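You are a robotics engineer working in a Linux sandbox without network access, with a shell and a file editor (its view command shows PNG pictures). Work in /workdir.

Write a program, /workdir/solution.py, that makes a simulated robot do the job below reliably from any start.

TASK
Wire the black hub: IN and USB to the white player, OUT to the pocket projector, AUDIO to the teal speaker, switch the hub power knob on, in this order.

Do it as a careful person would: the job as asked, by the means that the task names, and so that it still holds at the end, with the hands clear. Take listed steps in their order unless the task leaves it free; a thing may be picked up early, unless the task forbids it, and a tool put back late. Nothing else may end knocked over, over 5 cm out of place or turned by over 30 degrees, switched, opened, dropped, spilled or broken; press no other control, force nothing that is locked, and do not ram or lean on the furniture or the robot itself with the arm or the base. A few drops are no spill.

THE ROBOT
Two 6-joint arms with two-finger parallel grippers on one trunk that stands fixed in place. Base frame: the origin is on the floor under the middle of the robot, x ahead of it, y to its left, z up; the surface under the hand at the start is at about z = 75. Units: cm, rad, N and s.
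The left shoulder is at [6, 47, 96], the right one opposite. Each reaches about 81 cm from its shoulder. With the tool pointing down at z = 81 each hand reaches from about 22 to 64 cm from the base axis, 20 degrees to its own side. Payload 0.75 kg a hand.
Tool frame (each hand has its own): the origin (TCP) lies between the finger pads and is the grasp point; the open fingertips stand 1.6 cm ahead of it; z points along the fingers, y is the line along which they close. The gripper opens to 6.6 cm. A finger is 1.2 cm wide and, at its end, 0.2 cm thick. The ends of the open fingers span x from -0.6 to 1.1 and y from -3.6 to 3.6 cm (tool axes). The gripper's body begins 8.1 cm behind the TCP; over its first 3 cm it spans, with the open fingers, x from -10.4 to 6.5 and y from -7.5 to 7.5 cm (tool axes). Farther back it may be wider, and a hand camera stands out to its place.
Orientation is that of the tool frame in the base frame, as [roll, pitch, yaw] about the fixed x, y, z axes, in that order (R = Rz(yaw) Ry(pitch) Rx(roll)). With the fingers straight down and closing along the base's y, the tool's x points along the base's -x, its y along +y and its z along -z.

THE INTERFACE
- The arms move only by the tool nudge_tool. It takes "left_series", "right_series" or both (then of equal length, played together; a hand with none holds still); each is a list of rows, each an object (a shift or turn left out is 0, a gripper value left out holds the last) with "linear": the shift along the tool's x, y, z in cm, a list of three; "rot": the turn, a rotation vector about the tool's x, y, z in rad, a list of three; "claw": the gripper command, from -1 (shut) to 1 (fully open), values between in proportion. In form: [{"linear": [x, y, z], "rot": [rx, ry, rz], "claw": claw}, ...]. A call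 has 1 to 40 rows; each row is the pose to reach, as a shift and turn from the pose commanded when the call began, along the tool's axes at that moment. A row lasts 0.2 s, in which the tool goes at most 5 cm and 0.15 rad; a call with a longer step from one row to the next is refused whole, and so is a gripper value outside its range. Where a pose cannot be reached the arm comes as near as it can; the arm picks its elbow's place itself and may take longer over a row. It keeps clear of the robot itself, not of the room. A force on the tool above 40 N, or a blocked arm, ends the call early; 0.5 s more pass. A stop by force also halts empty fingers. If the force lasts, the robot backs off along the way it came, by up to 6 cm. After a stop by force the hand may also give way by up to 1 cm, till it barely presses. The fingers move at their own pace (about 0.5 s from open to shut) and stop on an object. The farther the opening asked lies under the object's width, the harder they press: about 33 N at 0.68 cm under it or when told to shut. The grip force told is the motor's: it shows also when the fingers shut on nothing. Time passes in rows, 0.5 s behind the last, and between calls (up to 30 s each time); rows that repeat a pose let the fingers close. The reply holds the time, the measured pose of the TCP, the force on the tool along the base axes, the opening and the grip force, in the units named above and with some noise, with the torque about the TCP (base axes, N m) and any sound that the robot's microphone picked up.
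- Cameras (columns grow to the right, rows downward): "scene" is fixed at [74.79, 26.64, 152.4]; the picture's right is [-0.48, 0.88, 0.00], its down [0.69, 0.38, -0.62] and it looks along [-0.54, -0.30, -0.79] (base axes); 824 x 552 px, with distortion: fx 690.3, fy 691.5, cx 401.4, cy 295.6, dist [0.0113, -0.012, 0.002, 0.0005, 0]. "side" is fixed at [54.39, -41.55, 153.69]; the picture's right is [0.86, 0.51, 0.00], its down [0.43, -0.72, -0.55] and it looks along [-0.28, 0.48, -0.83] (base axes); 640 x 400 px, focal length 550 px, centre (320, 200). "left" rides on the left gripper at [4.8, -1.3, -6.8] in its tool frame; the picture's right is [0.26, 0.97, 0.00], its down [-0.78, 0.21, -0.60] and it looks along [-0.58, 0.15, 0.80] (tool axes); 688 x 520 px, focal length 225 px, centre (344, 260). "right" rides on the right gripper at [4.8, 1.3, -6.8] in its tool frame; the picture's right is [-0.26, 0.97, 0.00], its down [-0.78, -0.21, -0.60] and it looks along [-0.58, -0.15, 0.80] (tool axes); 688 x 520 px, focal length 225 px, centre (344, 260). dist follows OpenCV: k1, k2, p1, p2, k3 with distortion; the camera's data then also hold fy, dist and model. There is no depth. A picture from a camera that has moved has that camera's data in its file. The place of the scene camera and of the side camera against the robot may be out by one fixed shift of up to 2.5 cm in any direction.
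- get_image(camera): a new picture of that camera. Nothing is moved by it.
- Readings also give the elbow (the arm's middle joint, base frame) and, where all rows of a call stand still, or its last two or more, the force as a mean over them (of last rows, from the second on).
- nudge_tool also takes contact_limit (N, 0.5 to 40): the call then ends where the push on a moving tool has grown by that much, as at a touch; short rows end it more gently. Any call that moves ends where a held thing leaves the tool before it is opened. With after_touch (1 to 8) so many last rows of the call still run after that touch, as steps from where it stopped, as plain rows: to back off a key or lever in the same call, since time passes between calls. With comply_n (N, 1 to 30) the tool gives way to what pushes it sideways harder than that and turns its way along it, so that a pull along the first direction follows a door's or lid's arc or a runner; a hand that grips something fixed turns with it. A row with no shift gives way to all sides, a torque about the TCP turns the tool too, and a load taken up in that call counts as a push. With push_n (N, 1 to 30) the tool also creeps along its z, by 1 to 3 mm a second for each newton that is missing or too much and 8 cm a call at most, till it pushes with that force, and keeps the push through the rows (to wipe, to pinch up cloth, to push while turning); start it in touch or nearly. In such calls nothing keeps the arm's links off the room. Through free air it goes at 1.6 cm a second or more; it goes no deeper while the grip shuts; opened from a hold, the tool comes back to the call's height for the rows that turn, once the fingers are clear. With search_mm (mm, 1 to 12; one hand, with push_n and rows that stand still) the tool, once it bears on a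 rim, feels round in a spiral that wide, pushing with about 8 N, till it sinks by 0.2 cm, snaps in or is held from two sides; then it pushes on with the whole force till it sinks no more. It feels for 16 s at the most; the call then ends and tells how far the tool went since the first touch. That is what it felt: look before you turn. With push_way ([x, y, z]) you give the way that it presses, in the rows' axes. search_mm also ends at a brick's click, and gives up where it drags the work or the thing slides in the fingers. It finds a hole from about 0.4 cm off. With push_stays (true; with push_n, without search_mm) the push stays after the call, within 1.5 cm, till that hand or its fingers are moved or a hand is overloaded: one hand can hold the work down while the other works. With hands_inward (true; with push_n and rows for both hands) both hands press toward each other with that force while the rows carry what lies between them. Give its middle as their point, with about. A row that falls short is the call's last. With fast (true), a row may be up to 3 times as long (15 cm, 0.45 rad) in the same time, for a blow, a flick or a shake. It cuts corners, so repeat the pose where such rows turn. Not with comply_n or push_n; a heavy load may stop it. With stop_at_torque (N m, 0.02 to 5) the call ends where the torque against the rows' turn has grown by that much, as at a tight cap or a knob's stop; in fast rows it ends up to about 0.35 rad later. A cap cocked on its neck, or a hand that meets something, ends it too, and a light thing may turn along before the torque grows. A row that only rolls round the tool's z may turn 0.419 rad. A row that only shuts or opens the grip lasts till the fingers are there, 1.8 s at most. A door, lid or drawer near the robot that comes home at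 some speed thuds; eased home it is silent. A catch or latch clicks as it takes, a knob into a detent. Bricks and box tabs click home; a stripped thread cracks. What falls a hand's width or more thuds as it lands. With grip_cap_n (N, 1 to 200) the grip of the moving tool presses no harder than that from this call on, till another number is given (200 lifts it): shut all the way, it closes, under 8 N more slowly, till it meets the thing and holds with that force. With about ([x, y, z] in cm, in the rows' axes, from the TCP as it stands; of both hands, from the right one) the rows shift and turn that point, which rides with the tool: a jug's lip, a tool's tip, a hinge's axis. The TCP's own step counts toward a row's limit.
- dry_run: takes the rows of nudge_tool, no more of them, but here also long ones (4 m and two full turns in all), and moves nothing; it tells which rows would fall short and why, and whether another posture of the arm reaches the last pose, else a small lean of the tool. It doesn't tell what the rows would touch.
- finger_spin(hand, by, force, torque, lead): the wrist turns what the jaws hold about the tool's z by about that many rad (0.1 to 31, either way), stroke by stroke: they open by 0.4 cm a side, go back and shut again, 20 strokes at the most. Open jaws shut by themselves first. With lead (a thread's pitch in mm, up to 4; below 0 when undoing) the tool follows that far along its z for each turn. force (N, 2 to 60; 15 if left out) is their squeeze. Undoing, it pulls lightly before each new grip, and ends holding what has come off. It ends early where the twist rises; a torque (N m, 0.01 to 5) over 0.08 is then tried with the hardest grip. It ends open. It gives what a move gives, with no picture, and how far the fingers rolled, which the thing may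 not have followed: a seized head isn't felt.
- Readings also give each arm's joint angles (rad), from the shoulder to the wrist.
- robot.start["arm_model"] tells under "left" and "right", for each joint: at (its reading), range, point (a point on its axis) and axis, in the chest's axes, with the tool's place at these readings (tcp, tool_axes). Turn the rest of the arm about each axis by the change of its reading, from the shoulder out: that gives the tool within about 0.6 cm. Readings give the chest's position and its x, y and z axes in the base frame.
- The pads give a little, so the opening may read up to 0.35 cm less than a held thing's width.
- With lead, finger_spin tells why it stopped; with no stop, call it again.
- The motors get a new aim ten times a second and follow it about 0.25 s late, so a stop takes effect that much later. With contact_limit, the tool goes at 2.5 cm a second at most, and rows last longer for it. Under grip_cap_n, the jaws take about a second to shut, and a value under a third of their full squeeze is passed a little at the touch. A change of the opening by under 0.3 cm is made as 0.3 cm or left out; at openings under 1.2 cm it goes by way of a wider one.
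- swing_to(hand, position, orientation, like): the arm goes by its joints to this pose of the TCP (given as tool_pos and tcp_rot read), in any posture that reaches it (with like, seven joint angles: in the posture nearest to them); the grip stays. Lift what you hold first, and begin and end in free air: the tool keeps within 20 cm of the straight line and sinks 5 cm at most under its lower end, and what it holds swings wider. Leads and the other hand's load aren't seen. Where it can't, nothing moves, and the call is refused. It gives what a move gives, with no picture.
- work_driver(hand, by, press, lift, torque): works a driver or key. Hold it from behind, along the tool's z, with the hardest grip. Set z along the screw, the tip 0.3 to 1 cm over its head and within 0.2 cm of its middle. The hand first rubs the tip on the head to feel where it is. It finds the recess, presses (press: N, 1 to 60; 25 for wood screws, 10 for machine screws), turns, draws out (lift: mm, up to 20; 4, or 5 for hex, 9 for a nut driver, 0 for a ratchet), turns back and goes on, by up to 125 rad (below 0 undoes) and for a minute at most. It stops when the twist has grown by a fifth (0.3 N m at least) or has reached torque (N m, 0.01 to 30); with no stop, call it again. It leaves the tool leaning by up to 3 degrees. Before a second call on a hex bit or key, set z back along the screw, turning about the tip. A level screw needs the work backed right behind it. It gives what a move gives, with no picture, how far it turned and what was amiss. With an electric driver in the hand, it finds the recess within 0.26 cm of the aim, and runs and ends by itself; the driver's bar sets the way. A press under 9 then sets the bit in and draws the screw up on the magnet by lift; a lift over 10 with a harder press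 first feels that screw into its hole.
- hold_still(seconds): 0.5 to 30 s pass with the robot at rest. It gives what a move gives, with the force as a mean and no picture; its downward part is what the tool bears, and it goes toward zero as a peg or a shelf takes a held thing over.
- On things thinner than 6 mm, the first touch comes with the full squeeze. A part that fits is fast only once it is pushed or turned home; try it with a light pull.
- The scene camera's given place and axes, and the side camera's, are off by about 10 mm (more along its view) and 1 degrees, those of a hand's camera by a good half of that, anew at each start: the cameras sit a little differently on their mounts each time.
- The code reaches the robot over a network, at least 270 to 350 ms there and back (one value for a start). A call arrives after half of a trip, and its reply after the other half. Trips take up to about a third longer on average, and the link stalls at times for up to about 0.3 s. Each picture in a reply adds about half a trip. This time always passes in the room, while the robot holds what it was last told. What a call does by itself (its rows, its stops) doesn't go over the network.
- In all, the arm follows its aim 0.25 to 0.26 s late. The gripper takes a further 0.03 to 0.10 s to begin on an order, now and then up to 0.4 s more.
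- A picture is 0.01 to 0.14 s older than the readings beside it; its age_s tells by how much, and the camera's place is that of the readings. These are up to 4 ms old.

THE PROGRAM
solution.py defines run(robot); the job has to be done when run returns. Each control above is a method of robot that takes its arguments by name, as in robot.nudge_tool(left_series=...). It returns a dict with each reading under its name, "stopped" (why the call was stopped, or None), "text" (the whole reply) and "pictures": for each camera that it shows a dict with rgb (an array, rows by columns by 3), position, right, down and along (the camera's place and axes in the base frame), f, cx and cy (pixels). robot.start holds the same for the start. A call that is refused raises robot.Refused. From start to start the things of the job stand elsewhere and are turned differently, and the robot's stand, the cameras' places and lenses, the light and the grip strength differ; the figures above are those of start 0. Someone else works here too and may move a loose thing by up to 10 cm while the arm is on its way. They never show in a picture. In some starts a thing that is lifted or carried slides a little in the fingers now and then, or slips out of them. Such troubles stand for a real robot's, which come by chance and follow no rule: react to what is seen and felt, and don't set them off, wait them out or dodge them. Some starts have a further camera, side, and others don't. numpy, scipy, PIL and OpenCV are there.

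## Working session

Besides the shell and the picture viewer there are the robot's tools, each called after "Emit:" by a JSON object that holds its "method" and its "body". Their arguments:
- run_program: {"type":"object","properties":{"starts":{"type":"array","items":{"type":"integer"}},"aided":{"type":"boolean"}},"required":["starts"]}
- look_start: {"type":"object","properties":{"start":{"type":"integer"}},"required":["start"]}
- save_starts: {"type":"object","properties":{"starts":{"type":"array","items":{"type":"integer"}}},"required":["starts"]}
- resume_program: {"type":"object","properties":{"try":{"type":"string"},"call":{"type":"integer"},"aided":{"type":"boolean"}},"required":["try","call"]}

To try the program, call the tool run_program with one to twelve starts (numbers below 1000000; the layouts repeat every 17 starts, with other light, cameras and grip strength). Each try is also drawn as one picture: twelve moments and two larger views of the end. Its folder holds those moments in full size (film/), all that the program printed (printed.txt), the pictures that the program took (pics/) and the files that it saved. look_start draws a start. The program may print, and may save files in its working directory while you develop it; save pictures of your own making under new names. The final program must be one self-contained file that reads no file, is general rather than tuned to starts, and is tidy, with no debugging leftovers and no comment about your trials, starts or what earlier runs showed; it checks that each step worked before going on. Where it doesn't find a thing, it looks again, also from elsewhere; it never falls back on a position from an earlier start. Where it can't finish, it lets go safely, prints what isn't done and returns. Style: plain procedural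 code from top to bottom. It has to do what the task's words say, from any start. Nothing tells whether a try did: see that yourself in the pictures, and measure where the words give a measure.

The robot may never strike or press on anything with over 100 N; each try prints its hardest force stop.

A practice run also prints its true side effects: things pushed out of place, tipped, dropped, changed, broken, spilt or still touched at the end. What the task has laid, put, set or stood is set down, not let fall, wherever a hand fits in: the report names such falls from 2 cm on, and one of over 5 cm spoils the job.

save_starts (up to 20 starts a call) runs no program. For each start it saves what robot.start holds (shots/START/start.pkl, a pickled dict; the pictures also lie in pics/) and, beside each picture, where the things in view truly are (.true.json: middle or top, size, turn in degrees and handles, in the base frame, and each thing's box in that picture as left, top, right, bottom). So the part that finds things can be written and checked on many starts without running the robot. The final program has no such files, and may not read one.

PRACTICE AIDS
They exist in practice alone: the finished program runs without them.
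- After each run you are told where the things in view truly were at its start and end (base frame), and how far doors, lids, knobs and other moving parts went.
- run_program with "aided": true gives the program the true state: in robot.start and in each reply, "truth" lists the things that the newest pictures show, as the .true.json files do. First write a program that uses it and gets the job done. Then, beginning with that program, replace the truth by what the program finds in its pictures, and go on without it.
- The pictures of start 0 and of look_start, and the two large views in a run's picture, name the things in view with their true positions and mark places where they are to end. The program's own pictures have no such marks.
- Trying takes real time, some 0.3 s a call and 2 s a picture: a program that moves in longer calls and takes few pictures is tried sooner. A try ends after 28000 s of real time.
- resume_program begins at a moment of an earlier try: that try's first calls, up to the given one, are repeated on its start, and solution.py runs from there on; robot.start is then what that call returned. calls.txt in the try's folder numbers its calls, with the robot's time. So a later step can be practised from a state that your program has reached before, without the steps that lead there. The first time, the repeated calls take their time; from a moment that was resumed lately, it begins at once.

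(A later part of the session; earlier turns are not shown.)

```bash
cd /workdir; for s in 247 253; do echo == $s; awk '/RESULT hub USB snap/{f=1} f' runs/019_start$s/notes.txt | grep -E "PLAN|gripped|PUTDOWN|MISS|PINCH|RESULT" | sed -E 's/prior.*\|\|//' | cut -c1-135 | head -42; done
```

```text
== 247
250 443s RESULT hub USB snap 21 [0.81 0.8 0.75 0.68 0.56 0.34 0.03 0.02]
262 460s PLAN white player USB direct left [25 20.05] 1.50 False ([-11.38 14.3 1.04] rpy [96 38 173] 0.99 RAISED)
271 480s gripped 0.98  est-true [0.19 0.01 0.05] yaw 246 tilt 54
273 485s PUTDOWN [-10.8 27.01 2.85] -0.00
286 512s PLAN white player USB direct left [25 0] 2.00 False ([-3.71 21.87 0.92] rpy [-90 0 -52] 0.91 RAISED)
295 527s gripped 0.98  est-true [0.25 0.12 0.04] yaw 111 tilt 90
297 532s PUTDOWN [-11.14 26.99 2.85] -0.00
309 555s PLAN white player USB direct left [18 4.58] 1.15 False ([-5.13 4.88 3.74] rpy [5 25 -83] 0.51 RAISED)
311 563s MISS white the plug is not where it was
317 574s PLAN white player USB direct left [35 0] 1.50 False ([-4.29 22.13 0.75] rpy [72 2 -45] 0.66 RAISED)
326 589s gripped 0.98  est-true [0.29 0.11 0.04] yaw 213 tilt 90
328 595s PUTDOWN [-10.98 30.92 2.87] -0.00
340 620s PLAN white player USB direct left [25 0] 1.15 False ([-9.65 31.19 0.9] rpy [-89 2 45] 0.82 RAISED)
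349 635s gripped 0.98  est-true [0.13 0.02 0.09] yaw 141 tilt 88
351 640s PUTDOWN [-16.38 30.98 2.85] -0.00
363 663s PLAN white player USB direct left [25 0] 2.00 False ([-13.62 29.45 0.83] rpy [-89 -0 61] 0.80 RAISED)
372 679s gripped 0.98  est-true [0.18 0.03 -0.01] yaw 187 tilt 90
374 684s PUTDOWN [-14.12 15.01 2.86] -0.00
386 706s PLAN white player USB direct left [25 0] 2.50 False ([-13.51 18.85 0.99] rpy [77 5 63] 0.81 RAISED)
395 723s gripped 0.98  est-true [0.17 0.09 -0.07] yaw 151 tilt 83
397 728s PUTDOWN [-11.78 27.01 2.85] 0.00
409 751s PLAN white player USB direct left [25 0] 1.50 False ([-9 28.93 0.96] rpy [-101 3 19] 0.83 RAISED)
418 765s gripped 0.99  est-true [0.17 0.08 0.1] yaw 96 tilt 86
420 770s PUTDOWN [-13.7 31.07 2.84] -0.00
432 792s PLAN white player USB direct left [25 0] 1.15 False ([-12.72 29.39 0.93] rpy [-88 -0 51] 0.80 RAISED)
441 807s gripped 0.98  est-true [0.17 0.03 -0.01] yaw 232 tilt 90
443 812s PUTDOWN [-16.18 30.88 2.83] 0.00
455 834s PLAN white player USB direct left [25 0] 2.00 False ([-13.32 28.51 0.9] rpy [-89 -0 55] 0.80 RAISED)
464 850s gripped 0.98  est-true [0.16 0.03 -0.02] yaw 253 tilt 90
466 856s PUTDOWN [-11.12 30.98 2.84] 0.00
478 878s PLAN white player USB direct left [25 0] 1.50 False ([-9.43 30.77 0.94] rpy [-89 -0 38] 0.80 RAISED)
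487 892s gripped 0.98  est-true [0.18 0.09 0.04] yaw -18 tilt 90
489 898s PUTDOWN [-16.71 30.99 2.85] 0.00
501 920s PLAN white player USB direct left [25 0] 2.50 False ([-12.82 28.28 0.82] rpy [-89 -0 55] 0.80 RAISED)
510 936s gripped 0.98  est-true [0.2 0.09 -0.04] yaw 234 tilt 90
512 941s PUTDOWN [-14.69 30.95 2.85] 0.00
== 253
153 249s RESULT hub USB snap 21 [0.78 0.73 0.65 0.54 0.44 0.27 -0.02 -0.05]
165 266s PLAN white player USB direct left [25 0] 1.50 False ([-9.08 29.74 0.92] rpy [-89 -0 87] 0.97 RAISED)
174 282s gripped 0.98  est-true [0.22 -0.08 0.2] yaw 91 tilt 90
176 287s PUTDOWN [-13.55 27.14 2.83] 0.00
188 310s PLAN white player USB direct left [25 0] 2.00 False ([-16.65 32.19 1.04] rpy [-88 0 69] 0.95 RAISED)
197 325s gripped 0.98  est-true [0.21 -0.11 0.02] yaw -86 tilt 90
199 331s PUTDOWN [-11.05 27 2.85] 0.00
211 353s PLAN white player USB direct left [25 0] 1.15 False ([-13 33.02 0.93] rpy [-88 1 53] 0.97 RAISED)
220 368s gripped 0.98  est-true [0.23 0.04 0] yaw 258 tilt 90
222 373s PUTDOWN [-10.36 26.96 2.84] 0.00
234 395s PLAN white player USB direct left [25 0] 1.50 False ([-16.04 32.16 1.02] rpy [-93 -0 70] 0.98 RAISED)
243 411s gripped 0.98  est-true [0.18 0.03 0.03] yaw 46 tilt 90
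245 416s PUTDOWN [-10.68 27 2.85] 0.00
257 439s PLAN white player USB direct left [25 0] 2.50 False ([-14.14 33.34 1.2] rpy [-91 -1 63] 0.92 RAISED)
266 454s gripped 0.98  est-true [0.15 -0.07 -0] yaw 70 tilt 90
268 459s PUTDOWN [-11.58 26.94 2.84] 0.00
280 481s PLAN white player USB direct left [25 0] 2.00 False ([-16 31.53 1] rpy [78 -0 71] 0.97 RAISED)
289 496s gripped 0.99  est-true [0.14 -0.04 0.05] yaw 85 tilt 90
291 502s PUTDOWN [-11.05 27.01 2.85] 0.00
303 524s PLAN white player USB direct left [25 0] 1.50 False ([-14.52 31.35 1.09] rpy [76 0 67] 0.95 RAISED)
312 540s gripped 0.99  est-true [0.24 0.02 0.03] yaw 81 tilt 90
314 545s PUTDOWN [-10.67 27.01 2.85] -0.00
326 568s PLAN white player USB direct left [25 0] 2.50 False ([-14.18 31.41 1.05] rpy [78 0 65] 0.96 RAISED)
335 583s gripped 0.99  est-true [0.28 0.2 0.11] yaw 74 tilt 90
337 588s PUTDOWN [-11.93 26.99 2.84] 0.00
349 611s PLAN white player USB direct left [25 0] 1.15 False ([-14.77 31.75 0.99] rpy [82 -1 67] 0.98 RAISED)
358 627s gripped 0.99  est-true [0.16 0.01 0.05] yaw 86 tilt 90
360 632s PUTDOWN [-10.25 26.99 2.86] -0.00
372 654s PLAN white player USB direct left [25 0] 2.00 False ([-13.94 31.31 0.94] rpy [-103 -0 64] 0.96 RAISED)
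381 670s gripped 0.99  est-true [0.13 0.02 0.06] yaw 58 tilt 90
383 675s PUTDOWN [-11.08 26.94 2.85] 0.00
395 698s PLAN white player USB direct left [25 0] 1.50 False ([-14.05 31.35 0.99] rpy [-102 -0 64] 0.97 RAISED)
404 713s gripped 0.99  est-true [0.16 0.01 0.06] yaw 98 tilt 89
406 718s PUTDOWN [-10.55 26.97 2.85] -0.00
418 740s PLAN white player USB direct left [25 0] 2.50 False ([-14.55 31.42 1.09] rpy [-100 0 65] 0.93 RAISED)
427 756s gripped 0.99  est-true [0.28 0.18 0.12] yaw 33 tilt 91
429 761s PUTDOWN [-11.77 27.03 2.84] 0.00
```

```bash
cd /workdir; ls; wc -l src/*; cat src/f_job.py
```

```text
D.pkl
M.pkl
M2.pkl
__pycache__
am.py
ba.py
base.py
ds.py
ed.py
fin.py
final_v1.py
geo.py
init_e.pkl
keep_v1.py
kin.py
mk.sh
mk2.py
mont.py
odd.sh
pics
pv.py
rep.sh
runs
shots
show.py
solution.py
src
start0
t10.py
t11.py
t12.py
t13.py
t14.py
t15.py
t16.py
t17.py
t18.py
t19.py
t2.py
t20.py
t21.py
t22.py
t23.py
t24.py
t3.py
t4.py
t5.py
t6.py
t7.py
t8.py
t9.py
t_stiff.py
tab.py
v
vis.py
   69 src/a_head.py
  249 src/b_arm.py
  228 src/c_board.py
   40 src/d_survey.py
   75 src/dev.py
  246 src/e_plugs.py
  573 src/f_job.py
   24 src/x0.py
   64 src/x1.py
   35 src/x2.py
   18 src/x3.py
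   34 src/x4.py
   25 src/x5.py
   12 src/x6.py
 1692 total


# ---------------------------------------------------------------- planning a grip

PAD = np.array([0.3, 0, 1.15])
TILTS = np.radians([25, 30, 35, 18, 10, 40])
# Places for the pads, measured back from the body's front face, the best first.
BACKS = (1.5, 2.0, 1.15, 2.5)
PLAY = 0.8
CARRY_HEIGHT = 8.5


def hand_points(hand, opening):
    """Points on the outside of the fingers, the rail and the camera, in the tool frame."""
    profile = ((1.6, -0.1, 1.1, 0.25), (0, -0.7, 1.2, 0.7), (-1, -1.2, 1.4, 1.0), (-2, -1.8, 1.7, 1.5),
               (-3, -2.3, 2.1, 1.95), (-4, -2.8, 2.9, 2.35), (-5, -2.9, 3.0, 2.65), (-6, -2.2, 2.2, 2.7))
    points = [(x, side * (opening / 2 + thick), z) for z, front, rear, thick in profile
              for x in np.linspace(front, rear, 4) for side in (-1, 1)]
    points += [(x, y, -7.6) for x in (-2.6, 2.4) for y in np.linspace(-7.5, 7.5, 11)]
    return np.array(points + [(x, -SIDE[hand] * y, z) for x, z in ((5.2, -7.2), (6.2, -8.3)) for y in (0, 3.2)])


def drop_of(hand, R, opening):
    """How far the hand reaches below its TCP."""
    return -(hand_points(hand, opening) @ R[2]).min()


def clearance(hand, p, R, opening):
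    """Distance from the hand to the devices and to the plugs that are in."""
    points = (hand_points(hand, opening) @ R.T + p)[:, None]
    boxes = np.array(list(FIXTURES) + [seated_box(name) for name in S.done])
    return np.maximum(boxes[:, 0] - points, points - boxes[:, 1]).max(2).min()


def span_of(colour, R):
    """Width and height of a plug's body that is turned like this."""
    lead, roll = LEADS[colour], np.arctan2(abs(R[2, 1]), abs(R[2, 2])) * LEADS[colour].flat
    core = np.array([[lead.width, lead.height], [lead.height, lead.width]]) - 0.4
    return core @ (np.cos(roll), np.sin(roll)) + 0.4


def grip_pose(colour, plug, style):
    """Tool pose with the pads on the plug's sides and the fingertips just above what it lies on."""
    width, height = span_of(colour, plug.R)
    nose_up = np.arcsin(plug.R[2, 0]) * (-1 if style.reversed else 1)
    R = tool_axes(heading_of(plug.R) + np.pi * style.reversed, style.tilt + nose_up, style.lean)
    point = plug.p - plug.R[:, 0] * style.back
    p = point - R @ PAD
    p[2] = max(point[2] - height / 2 - 0.25, 0) + 0.08 + drop_of(style.hand, R, width + PLAY)
    sideways = R[:, 1] * [1, 1, 0]
    return p + sideways * ((point - p) @ R[:, 1]) / (sideways @ R[:, 1]), R


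def grip_styles(colour, plug, hands, back, reverse=False):
    """The ways in which a hand can take this plug, the plainest first."""
    for lean, hand, tilt in product((0, 0.08, -0.08, 0.18, -0.18, 0.35, -0.35), hands, TILTS):
        style = SimpleNamespace(hand=hand, tilt=tilt, lean=lean, back=back, reversed=reverse)
        p, R = grip_pose(colour, plug, style)
        if clearance(hand, p, R, LEADS[colour].width + PLAY) > 0.15 and reaches(hand, p, R):
            yield style


def hold_of(plug, p, R, on_side=False):
    """The plug's pose in the tool frame, once the pads have squared and centred it."""
    along = R.T @ plug.R[:, 0] * [1, 0, 1]
    along /= norm(along)
    across = Y * np.sign((R.T @ np.cross(Z, plug.R[:, 0]))[1])
    axes = np.array([along, across, np.cross(along, across)]).T
    return SimpleNamespace(p=R.T @ (plug.p - p) * [1, 0, 1], R=axes @ turn(on_side * np.pi / 2 * X))


def carrying(hold, p, R):
    """Tool pose that puts the held plug at this pose."""
    tool = R @ hold.R.T
    return p - tool @ hold.p, tool


def seated_pose(colour, hand, hold, socket):
    """Tool pose with the held plug home in the socket; None if that is out of reach."""
    for roll in (0,) if LEADS[colour].flat else (0, 0.15, 0.3, 0.45):
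        pose = carrying(hold, socket_at(socket), turn(-roll * SIDE[hand] * X))
        if reaches(hand, *pose):
            return pose
    return None


def hands_for(socket):
    return HANDS if SOCKETS[socket][1] > 0 else HANDS[::-1]


def direct_style(colour, plug, socket, back):
    """A grip with which one hand brings the plug from where it lies into the socket."""
    for style in grip_styles(colour, plug, hands_for(socket), back):
        pose = seated_pose(colour, style.hand, hold_of(plug, *grip_pose(colour, plug, style)), socket)
        if pose and clearance(style.hand, *pose, LEADS[colour].width) > 0.1:
            return style
    return None


def grip_places(colour, plugs, views):
    """Cost, plug and place along it for each grip; those clear of cords and not yet tried come first."""
    places = []
    for order, plug in enumerate(sorted(plugs, key=lambda plug: -middle_of(plug)[0])):
        half, level = span_of(colour, plug.R)[0] / 2, turn(heading_of(plug.R) * Z)
        sweep = np.array([(x, side * (half + y), z) for x in np.linspace(-0.8, 0.8, 9) for side in (-1, 1)
                          for y in (0.35, 0.6) for z in (-0.35, -0.35, 0.5, 1.5, 2.5)]) @ level.T
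        for rank, back in enumerate(BACKS):
            tried = sum(0.2 * (back == old) + 0.4 * (norm(middle - middle_of(plug)) < 2) for middle, old in S.grips)
            cords = clutter(views, sweep + plug.p - plug.R[:, 0] * back)
            places.append((5 * cords + 0.12 * rank + 0.3 * order + tried, plug, back))
            note('place', order, back, cords, tried)
    return sorted(places, key=lambda place: place[0])


def choose_grip(colour, plugs, views, socket):
    """A plug, a way to take it, and whether that hand can go straight on to the socket."""
    places = grip_places(colour, plugs, views)
    for cost, plug, back in places:
        style = direct_style(colour, plug, socket, back) if cost < places[0][0] + 1 else None
        if style:
            return plug, style, True
    for reverse, (_, plug, back) in product((False, True), places):
        for style in grip_styles(colour, plug, hands_for(socket), back, reverse):
            if resting_pose(colour, style.hand, hold_of(plug, *grip_pose(colour, plug, style)), socket, plug.p):
                return plug, style, False
    raise Miss("no hand can take a plug where it lies")


def lying_at(colour, x, y, heading):
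    return SimpleNamespace(p=np.array([x, y, LEADS[colour].height / 2]), R=turn(heading * Z))


@cache
def serves(colour, socket, spot):
    """Whether a plug that lies at this spot can be brought straight into the socket."""
    return direct_style(colour, lying_at(colour, *spot), socket, BACKS[0]) is not None


def resting_pose(colour, hand, hold, socket, near):
    """Tool pose that lays the held plug at a clear spot from which it can go to the socket."""
    area = np.array([(x, y, 0) for x in np.linspace(-4.5, 1, 16) for y in np.linspace(-2, 2, 13)])
    spots = []
    for spot in product((-9, -12, -15), SOCKETS[socket][1] + np.arange(-10, 11, 4), (0, 0.7, -0.7, 1.3, -1.3)):
        plug = lying_at(colour, *spot)
        cords = clutter([S.overview], plug.p + area @ plug.R.T)
        spots.append((12 * cords + 0.03 * (norm(plug.p - near) - spot[0]) + 0.25 * abs(spot[2]), spot))
    # A plug that is held on edge is leant over, so that it comes to lie flat.
    rolls = (0,) if abs(hold.R[1, 1]) > 0.7 else (np.pi / 2 + 0.65, np.pi / 2 - 0.65)
    for (_, spot), roll in product(sorted(spots), rolls):
        R = turn(spot[2] * Z) @ turn(roll * X)
        p, R = carrying(hold, np.r_[spot[:2], span_of(colour, R)[1] / 2 + 0.2], R)
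        p[2] = max(p[2], drop_of(hand, R, LEADS[colour].width + 1.2) + 0.3)
        free = clearance(hand, p, R, LEADS[colour].width + PLAY) > 0.3
        if free and reaches(hand, p, R) and serves(colour, socket, spot):
            return p, R
    return None


# ---------------------------------------------------------------- taking and laying down

# Views of the table before the devices, for the left hand: x, y, distance, heading and tilt.
OUTLOOKS = ((-11, 19, 30, -0.26, -0.15), (-8, 8, 22, -0.26, 0.1), (-17, 22, 22, 0.4, 0),
            (-7, 28, 22, -0.8, 0.1), (-17, 4, 22, -0.26, -0.1))


def use(hand):
    """Only one hand is over the work at a time."""
    if S.working not in (None, hand):
        park(S.working)
    S.working = hand


def bearing(hand, point):
    """The heading from this arm's shoulder to the point."""
    way = point - to_board(S.arm[hand].points[1], np.eye(3))[0]
    return float(np.arctan2(way[1], way[0]))


def search(colour, hands):
    """Look over the table till a loose plug of this lead shows; returns the plugs and two close views."""
    for hand in hands:
        use(hand)
        side = SIDE[hand]
        for x, y, distance, heading, tilt in OUTLOOKS:
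            DEV.tag = 'search'
            S.overview = look_at(hand, (x, y * side, 0), distance, tool_axes(heading * side, tilt), 2.0)
            glimpses = [plug for plug in find_plugs([S.overview], colour) if plug.support > 0.3]
            note('search', colour, *[brief(plug) for plug in glimpses])
            for glimpse in glimpses:
                target = np.mean([middle_of(plug) for plug in glimpses if norm(plug.p - glimpse.p) < 7], 0)
                DEV.tag = 'close'
                views = [look_at(hand, target, 17, tool_axes(bearing(hand, target), tilt, lean))
                         for tilt, lean in ((0.15, -0.2), (0.45, 0.2))]
                plugs = find_plugs(views, colour)
                note('close', colour, *[brief(plug) for plug in plugs])
                plugs = [plug for plug in plugs if plug.support > 0.5]
                if plugs:
                    return plugs[:2], views
    raise Trouble(f"no loose plug of the {colour} lead is in sight")


def follow(hand, colour, plug, least):
    """The plug as the hand's camera sees it now."""
    doubt = (0.35, 0.35, 0.04, 0.02, 0.025, 0.12) if plug.on_table else (0.35, 0.35, 0.12, 0.1, 0.08, 0.12)
    seen = fit_plug([look(hand)], colour, plug.p, plug.R, doubt, 8)
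    seen.on_table = plug.on_table
    note(DEV.tag, brief(seen), 'moved', seen.p - plug.p)
    truth_note(colour, seen)
    if seen.support < least:
        raise Miss("the plug is not where it was")
    return seen


def carry(hand, poses, step):
    if not move(hand, poses, step=step):
        raise Miss("the move with the plug was stopped")


def lift(hand, plug):
    """Draw the plug back from under what may cross it, out from under the sockets, and up."""
    p, R = tool_pose(hand)
    shift = 1.2 * Z - 2.5 * plug.R[:, 0] * [1, 1, 0]
    shift[0] = min(shift[0], max(-7 - middle_of(plug)[0], 0))
    shifts = [shift]
    if any(abs(SOCKETS[name][1] - middle_of(plug)[1] - shift[1]) < 5 for name in S.done):
        shifts.append(shift + X * min(-8 - middle_of(plug)[0] - shift[0], 0))
    shifts.append(shifts[-1] * [1, 1, 0] + max(CARRY_HEIGHT - plug.p[2], 1.2) * Z)
    carry(hand, [(p + shift, R) for shift in shifts], 1.2)


def take(colour, plug, style):
    """Grip the plug and lift it; True if it is held well enough to be plugged in."""
    hand, lead, opening = style.hand, LEADS[colour], span_of(colour, plug.R)[0] + PLAY
    use(hand)
    S.grips.append((middle_of(plug), style.back))
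    p, R = grip_pose(colour, plug, style)
    move(hand, [(p - R[:, 2] * 5.5 + height * Z, R) for height in (4, 0)], opening=opening)
    DEV.tag = 'near'
    plug = follow(hand, colour, plug, 0.4)
    p, R = grip_pose(colour, plug, style)
    glide(hand, p, R, R[:, 2], (2.2, 1.2, 0.5, 0))
    DEV.tag = 'down'
    plug = follow(hand, colour, plug, 0.25)
    pinched = grip(hand, 0) > lead.width
    if pinched:
        # A cord lies against the plug: grip above it.
        note('PINCHED', S.arm[hand].opening)
        grip(hand, opening)
        move(hand, [(p + 1.5 * Z, R)])
        glide(hand, p + 0.45 * Z, R, -Z, (0.4, 0))
        grip(hand, 0)
    closed = S.arm[hand].opening
    on_side = lead.flat and closed < lead.height + 0.1
    if not lead.height - 0.35 < closed < lead.width + 0.3:
        raise Miss(f"the fingers closed to {closed:.2f} cm")
    DEV.tag = 'gripped'
    view = look(hand)
    p, R = tool_pose(hand)
    doubt = (0.3, 0.15, 0.1, 0.015, 0.08, 0.015)
    if plug.on_table and not on_side:
        plug.p[2], plug.R = lead.height / 2, turn(heading_of(plug.R) * Z)
        doubt = (0.3, 0.15, 0.006, 0.015, 0.006, 0.015)
    hold = hold_of(plug, p, R, on_side)
    plug = fit_plug([view], colour, p + R @ hold.p, R @ hold.R, doubt, 6)
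    note('gripped', closed, 'prior', hold.p, 'fit', R.T @ (plug.p - p), np.degrees(turn_of(hold.R.T @ R.T @ plug.R)), plug.support)
    truth_note(colour, plug)
    S.hold = SimpleNamespace(p=R.T @ (plug.p - p), R=R.T @ plug.R)
    DEV.views[-1].update(hold=vars(S.hold), colour=colour)
    lift(hand, plug)
    return not (pinched or on_side)


def check_hold(colour, hand):
    """Look at the held plug; returns its pose in the tool frame as it is now."""
    DEV.tag = 'held'
    view = look(hand)
    if S.arm[hand].opening < LEADS[colour].width - 0.45:
        raise Miss("the plug slipped in the fingers")
    p, R = tool_pose(hand)
    was, pivot = (p + R @ S.hold.p, R @ S.hold.R), (S.hold.p - PAD) @ S.hold.R[:, 0]
    firm = fit_plug([view], colour, *was, (0.025, 0.06, 0.025, 0.015, 0.025, 0.012), 6, pivot)
    slid = fit_plug([view], colour, *was, (0.3, 0.1, 0.3, 0.02, 0.2, 0.02), 14, pivot)
    plug = slid if slid.support > firm.support + 0.17 else firm
    DEV.views[-1].update(hold=vars(S.hold), colour=colour)
    note('held', *[x for f in (firm, slid) for x in (was[1].T @ (f.p - was[0]), np.degrees(turn_of(was[1].T @ f.R)).round(1), f.support)], 'SLID' if plug is slid else '')
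    if plug.support < 0.28:
        raise Miss("the plug has turned in the fingers")
    hold = SimpleNamespace(p=R.T @ (plug.p - p), R=R.T @ plug.R)
    if plug is slid:
        S.hold = hold
    return hold


def let_go(hand, opening):
    """Open the fingers and draw them back and up."""
    S.hold = None
    grip(hand, opening)
    p, R = tool_pose(hand)
    move(hand, [(p - R[:, 2] * 2.5 + 1.5 * Z, R)], step=1.0)


def put_down(colour, socket):
    """Lower the held plug to the table, at a clear spot if the hand reaches one."""
    hand = S.working
    p, R = tool_pose(hand)
    move(hand, [(p - 2 * X, R), (np.r_[p[0] - 2, p[1], CARRY_HEIGHT + 2], R)], step=1.5)
    in_place = np.r_[min(p[0], -11), p[1], drop_of(hand, R, LEADS[colour].width + 1.2) + 0.4], R
    p, R = resting_pose(colour, hand, S.hold, socket, p) or in_place
    note('PUTDOWN', p, np.degrees(heading_of(R @ S.hold.R)))
    move(hand, [(p + (CARRY_HEIGHT - 0.6) * Z, R), (p + 1.5 * Z, R)], step=1.5)
    glide(hand, p, R, -Z, (0.6, 0))


def clear_hand(colour, socket):
    """Leave what the working hand holds, and raise it."""
    hand = S.working
    if S.hold and S.arm[hand].opening > 0.6:
        with suppress(Miss):
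            put_down(colour, socket)
    if S.hold or S.reply[hand + "_grasp_force"] > 5:
        let_go(hand, LEADS[colour].width + 1.2)
    p, R = tool_pose(hand)
    if p[2] < 10:
        move(hand, [(p - R[:, 2] * 2 + (9 - p[2]) * Z, R)])


# ---------------------------------------------------------------- plugging in

def press(hand, p, R, correction, point, force, rock):
    """Lean on the plug with this force, rocking it about its nose; returns how far it is from home."""
    shift = correction + (tool_pose(hand)[0][0] - p[0]) * X
    tilts = [turn(rock * axis) for axis in ((Z, -Z, Y, -Y) if rock else ()) for _ in range(2)] + [np.eye(3)] * 3
    send(hand, [creeping_aim(hand, point + tilt @ (p - point) + shift, tilt @ R, X, force, point) for tilt in tilts])
    error = tool_pose(hand)[0] - p
    note('press', force, rock, error, 'F', S.arm[hand].force.round())
    return -error[0]


def push(hand, p, R, correction, socket, forces, rim, beyond):
    """Press ever harder, once more after the snap, unless the plug stays on the rim or slides; returns the gap."""
    gaps = [p[0] - tool_pose(hand)[0][0]]
    for force in forces:
        last = S.snapped
        jammed = force > 15 and gaps[-2] - gaps[-1] < 0.06 and not (last or S.home[socket])
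        gaps.append(press(hand, p, R, correction, socket_at(socket), force, 0.03 * jammed))
        on_the_rim = len(gaps) > 3 and gaps[-1] > rim and gaps[-3] - gaps[-1] < 0.07
        if last or on_the_rim or gaps[-1] < -beyond or S.reply["stopped"]:
            break
    note('RESULT', socket, 'snap' if S.snapped else 'NO', force, np.array(gaps))
    if not S.reply["stopped"]:
        here = tool_pose(hand)[0] + correction
        send(hand, [creeping_aim(hand, here, R, X, share * force, socket_at(socket)) for share in (0.6, 0.3, 0)])
    S.home[socket] |= S.snapped
    return gaps[-1]


def gap_in(view, colour, socket):
    """How far the picture shows a plug standing out of the socket; None if it shows none in it."""
    plug = clearest(fit_plug([view], colour, socket_at(socket) - out * X, np.eye(3),
                             (0.4, 0.04, 0.04, 0.02, 0.08, 0.03), 4) for out in (0, 0.5))
    note("gap", socket, plug.p - socket_at(socket) - LEADS[colour].sunk * X, np.degrees(turn_of(plug.R)), plug.support)
    truth_note(colour, plug)
    gap = LEADS[colour].sunk - plug.p[0]
    return gap if plug.support > 0.4 and -0.4 < gap < LEADS[colour].nose - 0.25 else None


def home_pose(colour, hand, socket):
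    """Tool pose that puts the plug into the socket, as it is seen to sit in the fingers now."""
    hold = check_hold(colour, hand)
    p, R = seated_pose(colour, hand, hold, socket) or carrying(hold, socket_at(socket), np.eye(3))
    if clearance(hand, p, R, LEADS[colour].width) < -0.1 or stretch(hand, p, R) > REACH + 0.6:
        raise Miss("the plug has slid in the fingers")
    return p, R


def plug_in(colour, hand, socket):
    """Bring the held plug before the socket and push it in, trying a little aside where it meets the rim."""
    lead, rise = LEADS[colour], 0
    stand_off = (lead.nose + 1.3) * X
    approach = lead.nose + np.r_[0.9, 0.65, 0.45, 0.3, 0.17, np.arange(0.05, lead.rim - lead.nose - 0.05, -0.125)]
    for height in (CARRY_HEIGHT - SOCKET_Z, 0):
        p, R = home_pose(colour, hand, socket)
        carry(hand, [(p - stand_off + height * Z, R)], 1.5)
    for dy, dz in ((0, 0), (0, 0), (0, 0.13), (0, -0.13), (0.12, 0), (-0.12, 0), (0, 0.27), (0, -0.27)):
        p, R = home_pose(colour, hand, socket)
        p = p + (0, dy, dz + rise)
        S.snapped = S.home[socket] = False
        correction = glide(hand, p, R, X, approach, lead.nose + 0.1)
        gap = push(hand, p, R, correction, socket, range(3, 34, 3), lead.rim, 0.2)
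        DEV.tag = 'partly'
        if S.snapped or gap < lead.rim - 0.25 and gap_in(look(hand), colour, socket) is not None:
            return let_go(hand, lead.width + 1.0)
        # A nose that meets the face early lies farther along the camera's line of sight than it seemed, so also lower.
        rise = 0.7 * np.clip(gap + lead.sunk - lead.nose, 0, 0.5)
        carry(hand, [(p - stand_off, R)], 0.5)
    raise Miss(f"the plug did not go into {socket}")


def shove(colour, socket, gap):
    """Press a plug home that stands out of its socket, with the fingers behind its body."""
    plug = SimpleNamespace(p=socket_at(socket) - gap * X, R=np.eye(3))
    style = next(grip_styles(colour, plug, hands_for(socket), BODY + 1.0), None)
    if style is None:
        raise Miss(f"no hand gets behind the plug in {socket}")
    hand = style.hand
    note('SHOVE', socket, gap, vars(style))
    use(hand)
    p, R = grip_pose(colour, plug, style)
    move(hand, [(p - R[:, 2] * distance, R) for distance in (7, 3.5)], opening=2.2)
    correction = glide(hand, p, R, R[:, 2], (2.2, 1.2, 0.5, 0))
    grip(hand, 0)
    S.snapped = False
    forces = (5, 12, 18, 23) if S.home[socket] and S.shoves == 1 else (5, 12, 18, 23, 27, 30, 33, 33)
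    push(hand, p + gap * X, R, correction, socket, forces, np.inf, 1.0)
    let_go(hand, 2.2)
    clear_hand(colour, socket)


def inspect(colour, socket):
    """Look down on the socket, from another side if need be; returns what gap_in does."""
    hand = S.working if SIDE[S.working] * SOCKETS[socket][1] > -5 else OTHER[S.working]
    use(hand)
    target = socket_at(socket) - 2 * X
    for tilt, lean in ((0.25, 0), (0.45, 0.3), (0.45, -0.3)):
        DEV.tag = 'inspect'
        gap = gap_in(look_at(hand, target, 16, tool_axes(bearing(hand, target) / 2, tilt, lean), 2.0), colour, socket)
        if gap is not None:
            return gap
    return None


def secure(colour, socket):
    """Whether a plug is home in the socket; one that stands out or has not snapped in is pressed home."""
    for _ in range(3):
        gap = inspect(colour, socket)
        if gap is None:
            return False
        pressed_hard = S.shoves > 1
        S.home[socket] = S.home[socket] and gap < 0.35 or pressed_hard and gap < 0.15
        if S.home[socket] and (gap < 0.1 + 0.04 * S.shoves or pressed_hard):
            return True
        S.shoves += 1
        shove(colour, socket, max(gap, 0))
    raise Miss(f"the plug does not snap into {socket}")


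def connect(colour, socket):
    """See to it that a plug of this lead sits in the socket."""
    S.done, S.grips, S.shoves = [name for name in S.done if name != socket], [], 0
    for attempts_left in reversed(range(13)):
        mark(colour)
        try:
            clear_hand(colour, socket)
            if socket in S.home and secure(colour, socket):
                return S.done.append(socket)
            if not attempts_left:
                break
            S.home.pop(socket, None)
            S.shoves = 0
            plug, style, direct = choose_grip(colour, *search(colour, hands_for(socket)), socket)
            note('PLAN', colour, socket, 'direct' if direct else 'RELAY', style.hand, np.degrees([style.tilt, style.lean]), style.back, style.reversed, brief(plug))
            if take(colour, plug, style) and direct:
                plug_in(colour, style.hand, socket)
        except (Miss, S.robot.Refused) as miss:
            note('MISS', colour, miss)
            print(f"{socket}: {miss}")
    raise Trouble(f"no plug went into {socket}")


# ---------------------------------------------------------------- the knob

KNOB = np.array([5.15, 0, 7.8])
KNOB_ON = -np.pi / 4


def pointer_angle(view):
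    """Direction of the red mark on the knob's top; None if it does not show."""
    span = np.linspace(-1.5, 1.5, 61)
    spots = span + 1j * span[:, None]
    red = sample(colour_map(view, "red"), project(view, KNOB + np.dstack([spots.real, spots.imag, 0 * spots.real])))
    middle = 0
    for radius in (0.95, 0.42):
        weight = red * (abs(spots - middle) < radius)
        if weight.sum() < 20:
            return None
        middle = np.average(spots, weights=weight)
    axis = np.sqrt(np.average((spots - middle) ** 2, weights=weight))
    return float(np.angle(axis * np.sign((axis / middle).real)))


def knob_pose(hand, heading, tilt):
    R = tool_axes(heading, tilt)
    p = KNOB - R @ (0.35, 0, 0.8)
    p[2] = 6.45 + drop_of(hand, R, 2.4)
    return p, R


def knob_stroke():
    """The hand, its tilt and half the widest turn that an arm can make at the knob."""
    for half in (0.85, 0.6, 0.45, 0.3):
        for tilt in np.radians([20, 26, 32, 38]):
            for hand in HANDS:
                if all(reaches(hand, *knob_pose(hand, bearing(hand, KNOB) + end, tilt)) for end in (half, -half)):
                    return hand, tilt, half
    raise Trouble("no hand reaches the knob")


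def turn_knob(hand, tilt, sweep):
    """One clockwise stroke."""
    heading = bearing(hand, KNOB)
    p, R = knob_pose(hand, heading + sweep / 2, tilt)
    move(hand, [(p - R[:, 2] * 4, R)])
    glide(hand, p, R, R[:, 2], (1.5, 0.6, 0))
    if grip(hand, 0) > 2.0:
        move(hand, [knob_pose(hand, heading + sweep * share, tilt) for share in np.linspace(0.45, -0.5, 20)])


def switch_on():
    """Turn the knob stroke by stroke till its mark points to ON."""
    hand, tilt, half = knob_stroke()
    use(hand)
    for lean in (0, 0, 0, 0.15, -0.15, 0, 0.25, -0.25, 0):
        DEV.tag = 'knob'
        angle = pointer_angle(look_at(hand, KNOB, 15, tool_axes(bearing(hand, KNOB), 0.45, lean), 4.0))
        note('knob', hand, np.degrees([tilt, half]), None if angle is None else np.degrees(angle), [t.get('now') for t in DEV.truth or [] if 'knob' in t['name']])
        if angle is None:
            continue
        to_go = wrap(angle - KNOB_ON)
        if to_go < 0.05:
            return
        with suppress(Miss):
            turn_knob(hand, tilt, min(to_go + 0.12, 2 * half))
        let_go(hand, 4.0)
    raise Trouble("the knob's mark does not point to ON")


# ---------------------------------------------------------------- the job

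def begin(robot):
    S.robot, S.reply = robot, robot.start
    S.arm = {hand: load_arm(robot.start, hand) for hand in HANDS}
    S.labels, S.sightings = make_labels(), []
    S.shapes = {colour: plug_shape(colour) for colour in LEADS}
    S.guess = np.zeros(len(FIT_DOUBT))
    S.guess[2] = TABLE_HEIGHT
    S.fit, S.doubt = S.guess.copy(), np.diag(FIT_DOUBT ** 2)
    S.done, S.home, S.hold, S.working, S.snapped = [], {}, None, "left", False


def withdraw():
    """Leave the work with empty hands."""
    if S.hold or S.reply[S.working + "_grasp_force"] > 5:
        let_go(S.working, 3.2)
    park(S.working)


def run(robot):
    begin(robot)
    try:
        for hand in HANDS[::-1]:
            use(hand)
            survey(hand)
        # The second round finds any plug that later work has pulled out.
        for colour, socket in 2 * WIRING:
            connect(colour, socket)
        mark('knob')
        switch_on()
    except (Trouble, robot.Refused) as trouble:
        note('TROUBLE', traceback.format_exc())
        undone = [socket for _, socket in WIRING if socket not in S.done] + ["the power knob"]
        print(f"Stopped: {trouble}. Not done: {', '.join(undone)}.")
    with suppress(Trouble, robot.Refused):
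        withdraw()
```

```bash
cd /workdir; ls runs/019_start253 runs/019_start247; ./odd.sh 019; cat mk.sh odd.sh rep.sh
```

```text
runs/019_start247:
calls.txt
dev.pkl
film
film.png
mark_red_119.pkl
mark_red_38.pkl
mark_red_77.pkl
mark_red_80.pkl
mark_white_122.pkl
mark_white_253.pkl
mark_white_256.pkl
mark_white_311.pkl
notes.txt
pics
printed.txt
solution.py

runs/019_start253:
calls.txt
dev.pkl
film
film.png
mark_red_114.pkl
mark_red_34.pkl
mark_red_72.pkl
mark_red_75.pkl
mark_white_117.pkl
mark_white_156.pkl
mark_white_159.pkl
notes.txt
pics
printed.txt
solution.py
== 019_start238 426 707s rim:0 searches:8 slid:0
381 622s SHOVE hub IN 0.18 
392 644s RESULT hub IN NO 23 [0.21 0.19 0.18 0.17 0.16]
== 019_start240 475 755s rim:2 searches:8 slid:0
412 642s RESULT speaker AUDIO NO 27 [1.06 1.03 1.01 0.93 0.71 0.63 0.6 -0.07 -0.14 -0.2]
418 650s SHOVE speaker AUDIO 0.14 
428 665s RESULT speaker AUDIO NO 23 [0.06 0.06 0.04 -0.07 -0.08]
== 019_start241 450 738s rim:2 searches:8 slid:0
== 019_start242 473 752s rim:1 searches:8 slid:0
67 115s RESULT hub IN NO 12 [0.93 0.83 0.77 0.74 0.73]
259 415s RESULT hub OUT NO 33 [0.72 0.73 0.72 0.72 0.7 0.71 0.68 0.7 0.64 0.63 0.56 0.5]
== 019_start243 530 890s rim:4 searches:9 slid:0
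93 172s PUTDOWN [-10.66 14.99 2.94] -40.11
273 471s RESULT hub OUT NO 12 [1.09 1.03 0.98 0.95 0.92]
476 791s RESULT speaker AUDIO NO 27 [1.19 1.19 1.03 0.94 0.85 0.61 0.51 0.44 0.4 -0.56]
483 799s SHOVE speaker AUDIO 0.18 
== 019_start245 412 703s rim:0 searches:8 slid:0
== 019_start246 444 734s rim:2 searches:8 slid:0
== 019_start247  rim:0 searches:19 slid:1
139 237s PUTDOWN [-11.32 16.76 2.84] 0.00
162 282s PUTDOWN [-10.82 16.6 2.86] 0.00
185 327s PUTDOWN [-14.91 15.27 2.85] -74.48
208 375s PUTDOWN [-10.32 16.76 2.86] -0.00
273 485s PUTDOWN [-10.8 27.01 2.85] -0.00
297 532s PUTDOWN [-11.14 26.99 2.85] -0.00
311 563s MISS white the plug is not where it was
328 595s PUTDOWN [-10.98 30.92 2.87] -0.00
351 640s PUTDOWN [-16.38 30.98 2.85] -0.00
374 684s PUTDOWN [-14.12 15.01 2.86] -0.00
397 728s PUTDOWN [-11.78 27.01 2.85] 0.00
420 770s PUTDOWN [-13.7 31.07 2.84] -0.00
443 812s PUTDOWN [-16.18 30.88 2.83] 0.00
466 856s PUTDOWN [-11.12 30.98 2.84] 0.00
489 898s PUTDOWN [-16.71 30.99 2.85] 0.00
512 941s PUTDOWN [-14.69 30.95 2.85] 0.00
518 953s TROUBLE Traceback (most recent call last):
== 019_start249 435 700s rim:2 searches:8 slid:0
== 019_start252 461 795s rim:0 searches:10 slid:0
95 177s MISS red the plug has turned in the fingers
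96 180s STOPPED stopped in row 1 (left hand): the held thing left the tool; the commanded pose is now the measured one
96 180s PUTDOWN [-16.46 26.23 2.16] 0.00
242 426s MISS blue the plug is not where it was
== 019_start253  rim:0 searches:15 slid:0
176 287s PUTDOWN [-13.55 27.14 2.83] 0.00
199 331s PUTDOWN [-11.05 27 2.85] 0.00
222 373s PUTDOWN [-10.36 26.96 2.84] 0.00
245 416s PUTDOWN [-10.68 27 2.85] 0.00
268 459s PUTDOWN [-11.58 26.94 2.84] 0.00
291 502s PUTDOWN [-11.05 27.01 2.85] 0.00
314 545s PUTDOWN [-10.67 27.01 2.85] -0.00
337 588s PUTDOWN [-11.93 26.99 2.84] 0.00
360 632s PUTDOWN [-10.25 26.99 2.86] -0.00
383 675s PUTDOWN [-11.08 26.94 2.85] 0.00
406 718s PUTDOWN [-10.55 26.97 2.85] -0.00
429 761s PUTDOWN [-11.77 27.03 2.84] 0.00
435 773s TROUBLE Traceback (most recent call last):
== 019_start254 425 680s rim:1 searches:8 slid:1
#!/bin/bash
cd /workdir/src; cat a_head.py b_arm.py c_board.py d_survey.py e_plugs.py f_job.py $X dev.py > ../solution.py
if [ -n "$1" ]; then echo "RESUME = '$(ls /workdir/runs/$1)'" >> ../solution.py; fi
python3 -m py_compile ../solution.py
#!/bin/bash
# odd.sh RUNPREFIX: only the irregular events
for d in runs/$1_start*; do echo "== ${d#runs/} $(tail -1 $d/notes.txt | cut -d' ' -f1-2) rim:$(grep -c 'NO 9 ' $d/notes.txt) searches:$(grep -c ' search ' $d/notes.txt) slid:$(grep -c SLID $d/notes.txt)"; grep -E "RELAY|RESULT.* NO ([1-3][0-9]|[36]) |MISS|PUTDOWN|STOPPED|SHOVE|PINCH|TROUBLE|Error|thud|out of reach" $d/notes.txt | sed -E 's/np.float64//g; s/\{.hand.*//' | cut -c1-${2:-120}; done
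#!/bin/bash
# rep.sh RUNPREFIX
for d in runs/$1_start*; do echo "== $d $(tail -1 $d/notes.txt | cut -d' ' -f1-2)"; grep -E "PLAN|RESULT|MISS|PUTDOWN|STOP|SHOVE|PINCH|TROUBLE|Error|thud|knob " $d/notes.txt | sed -E 's/np.float64//g' | cut -c1-${2:-150}; done
```

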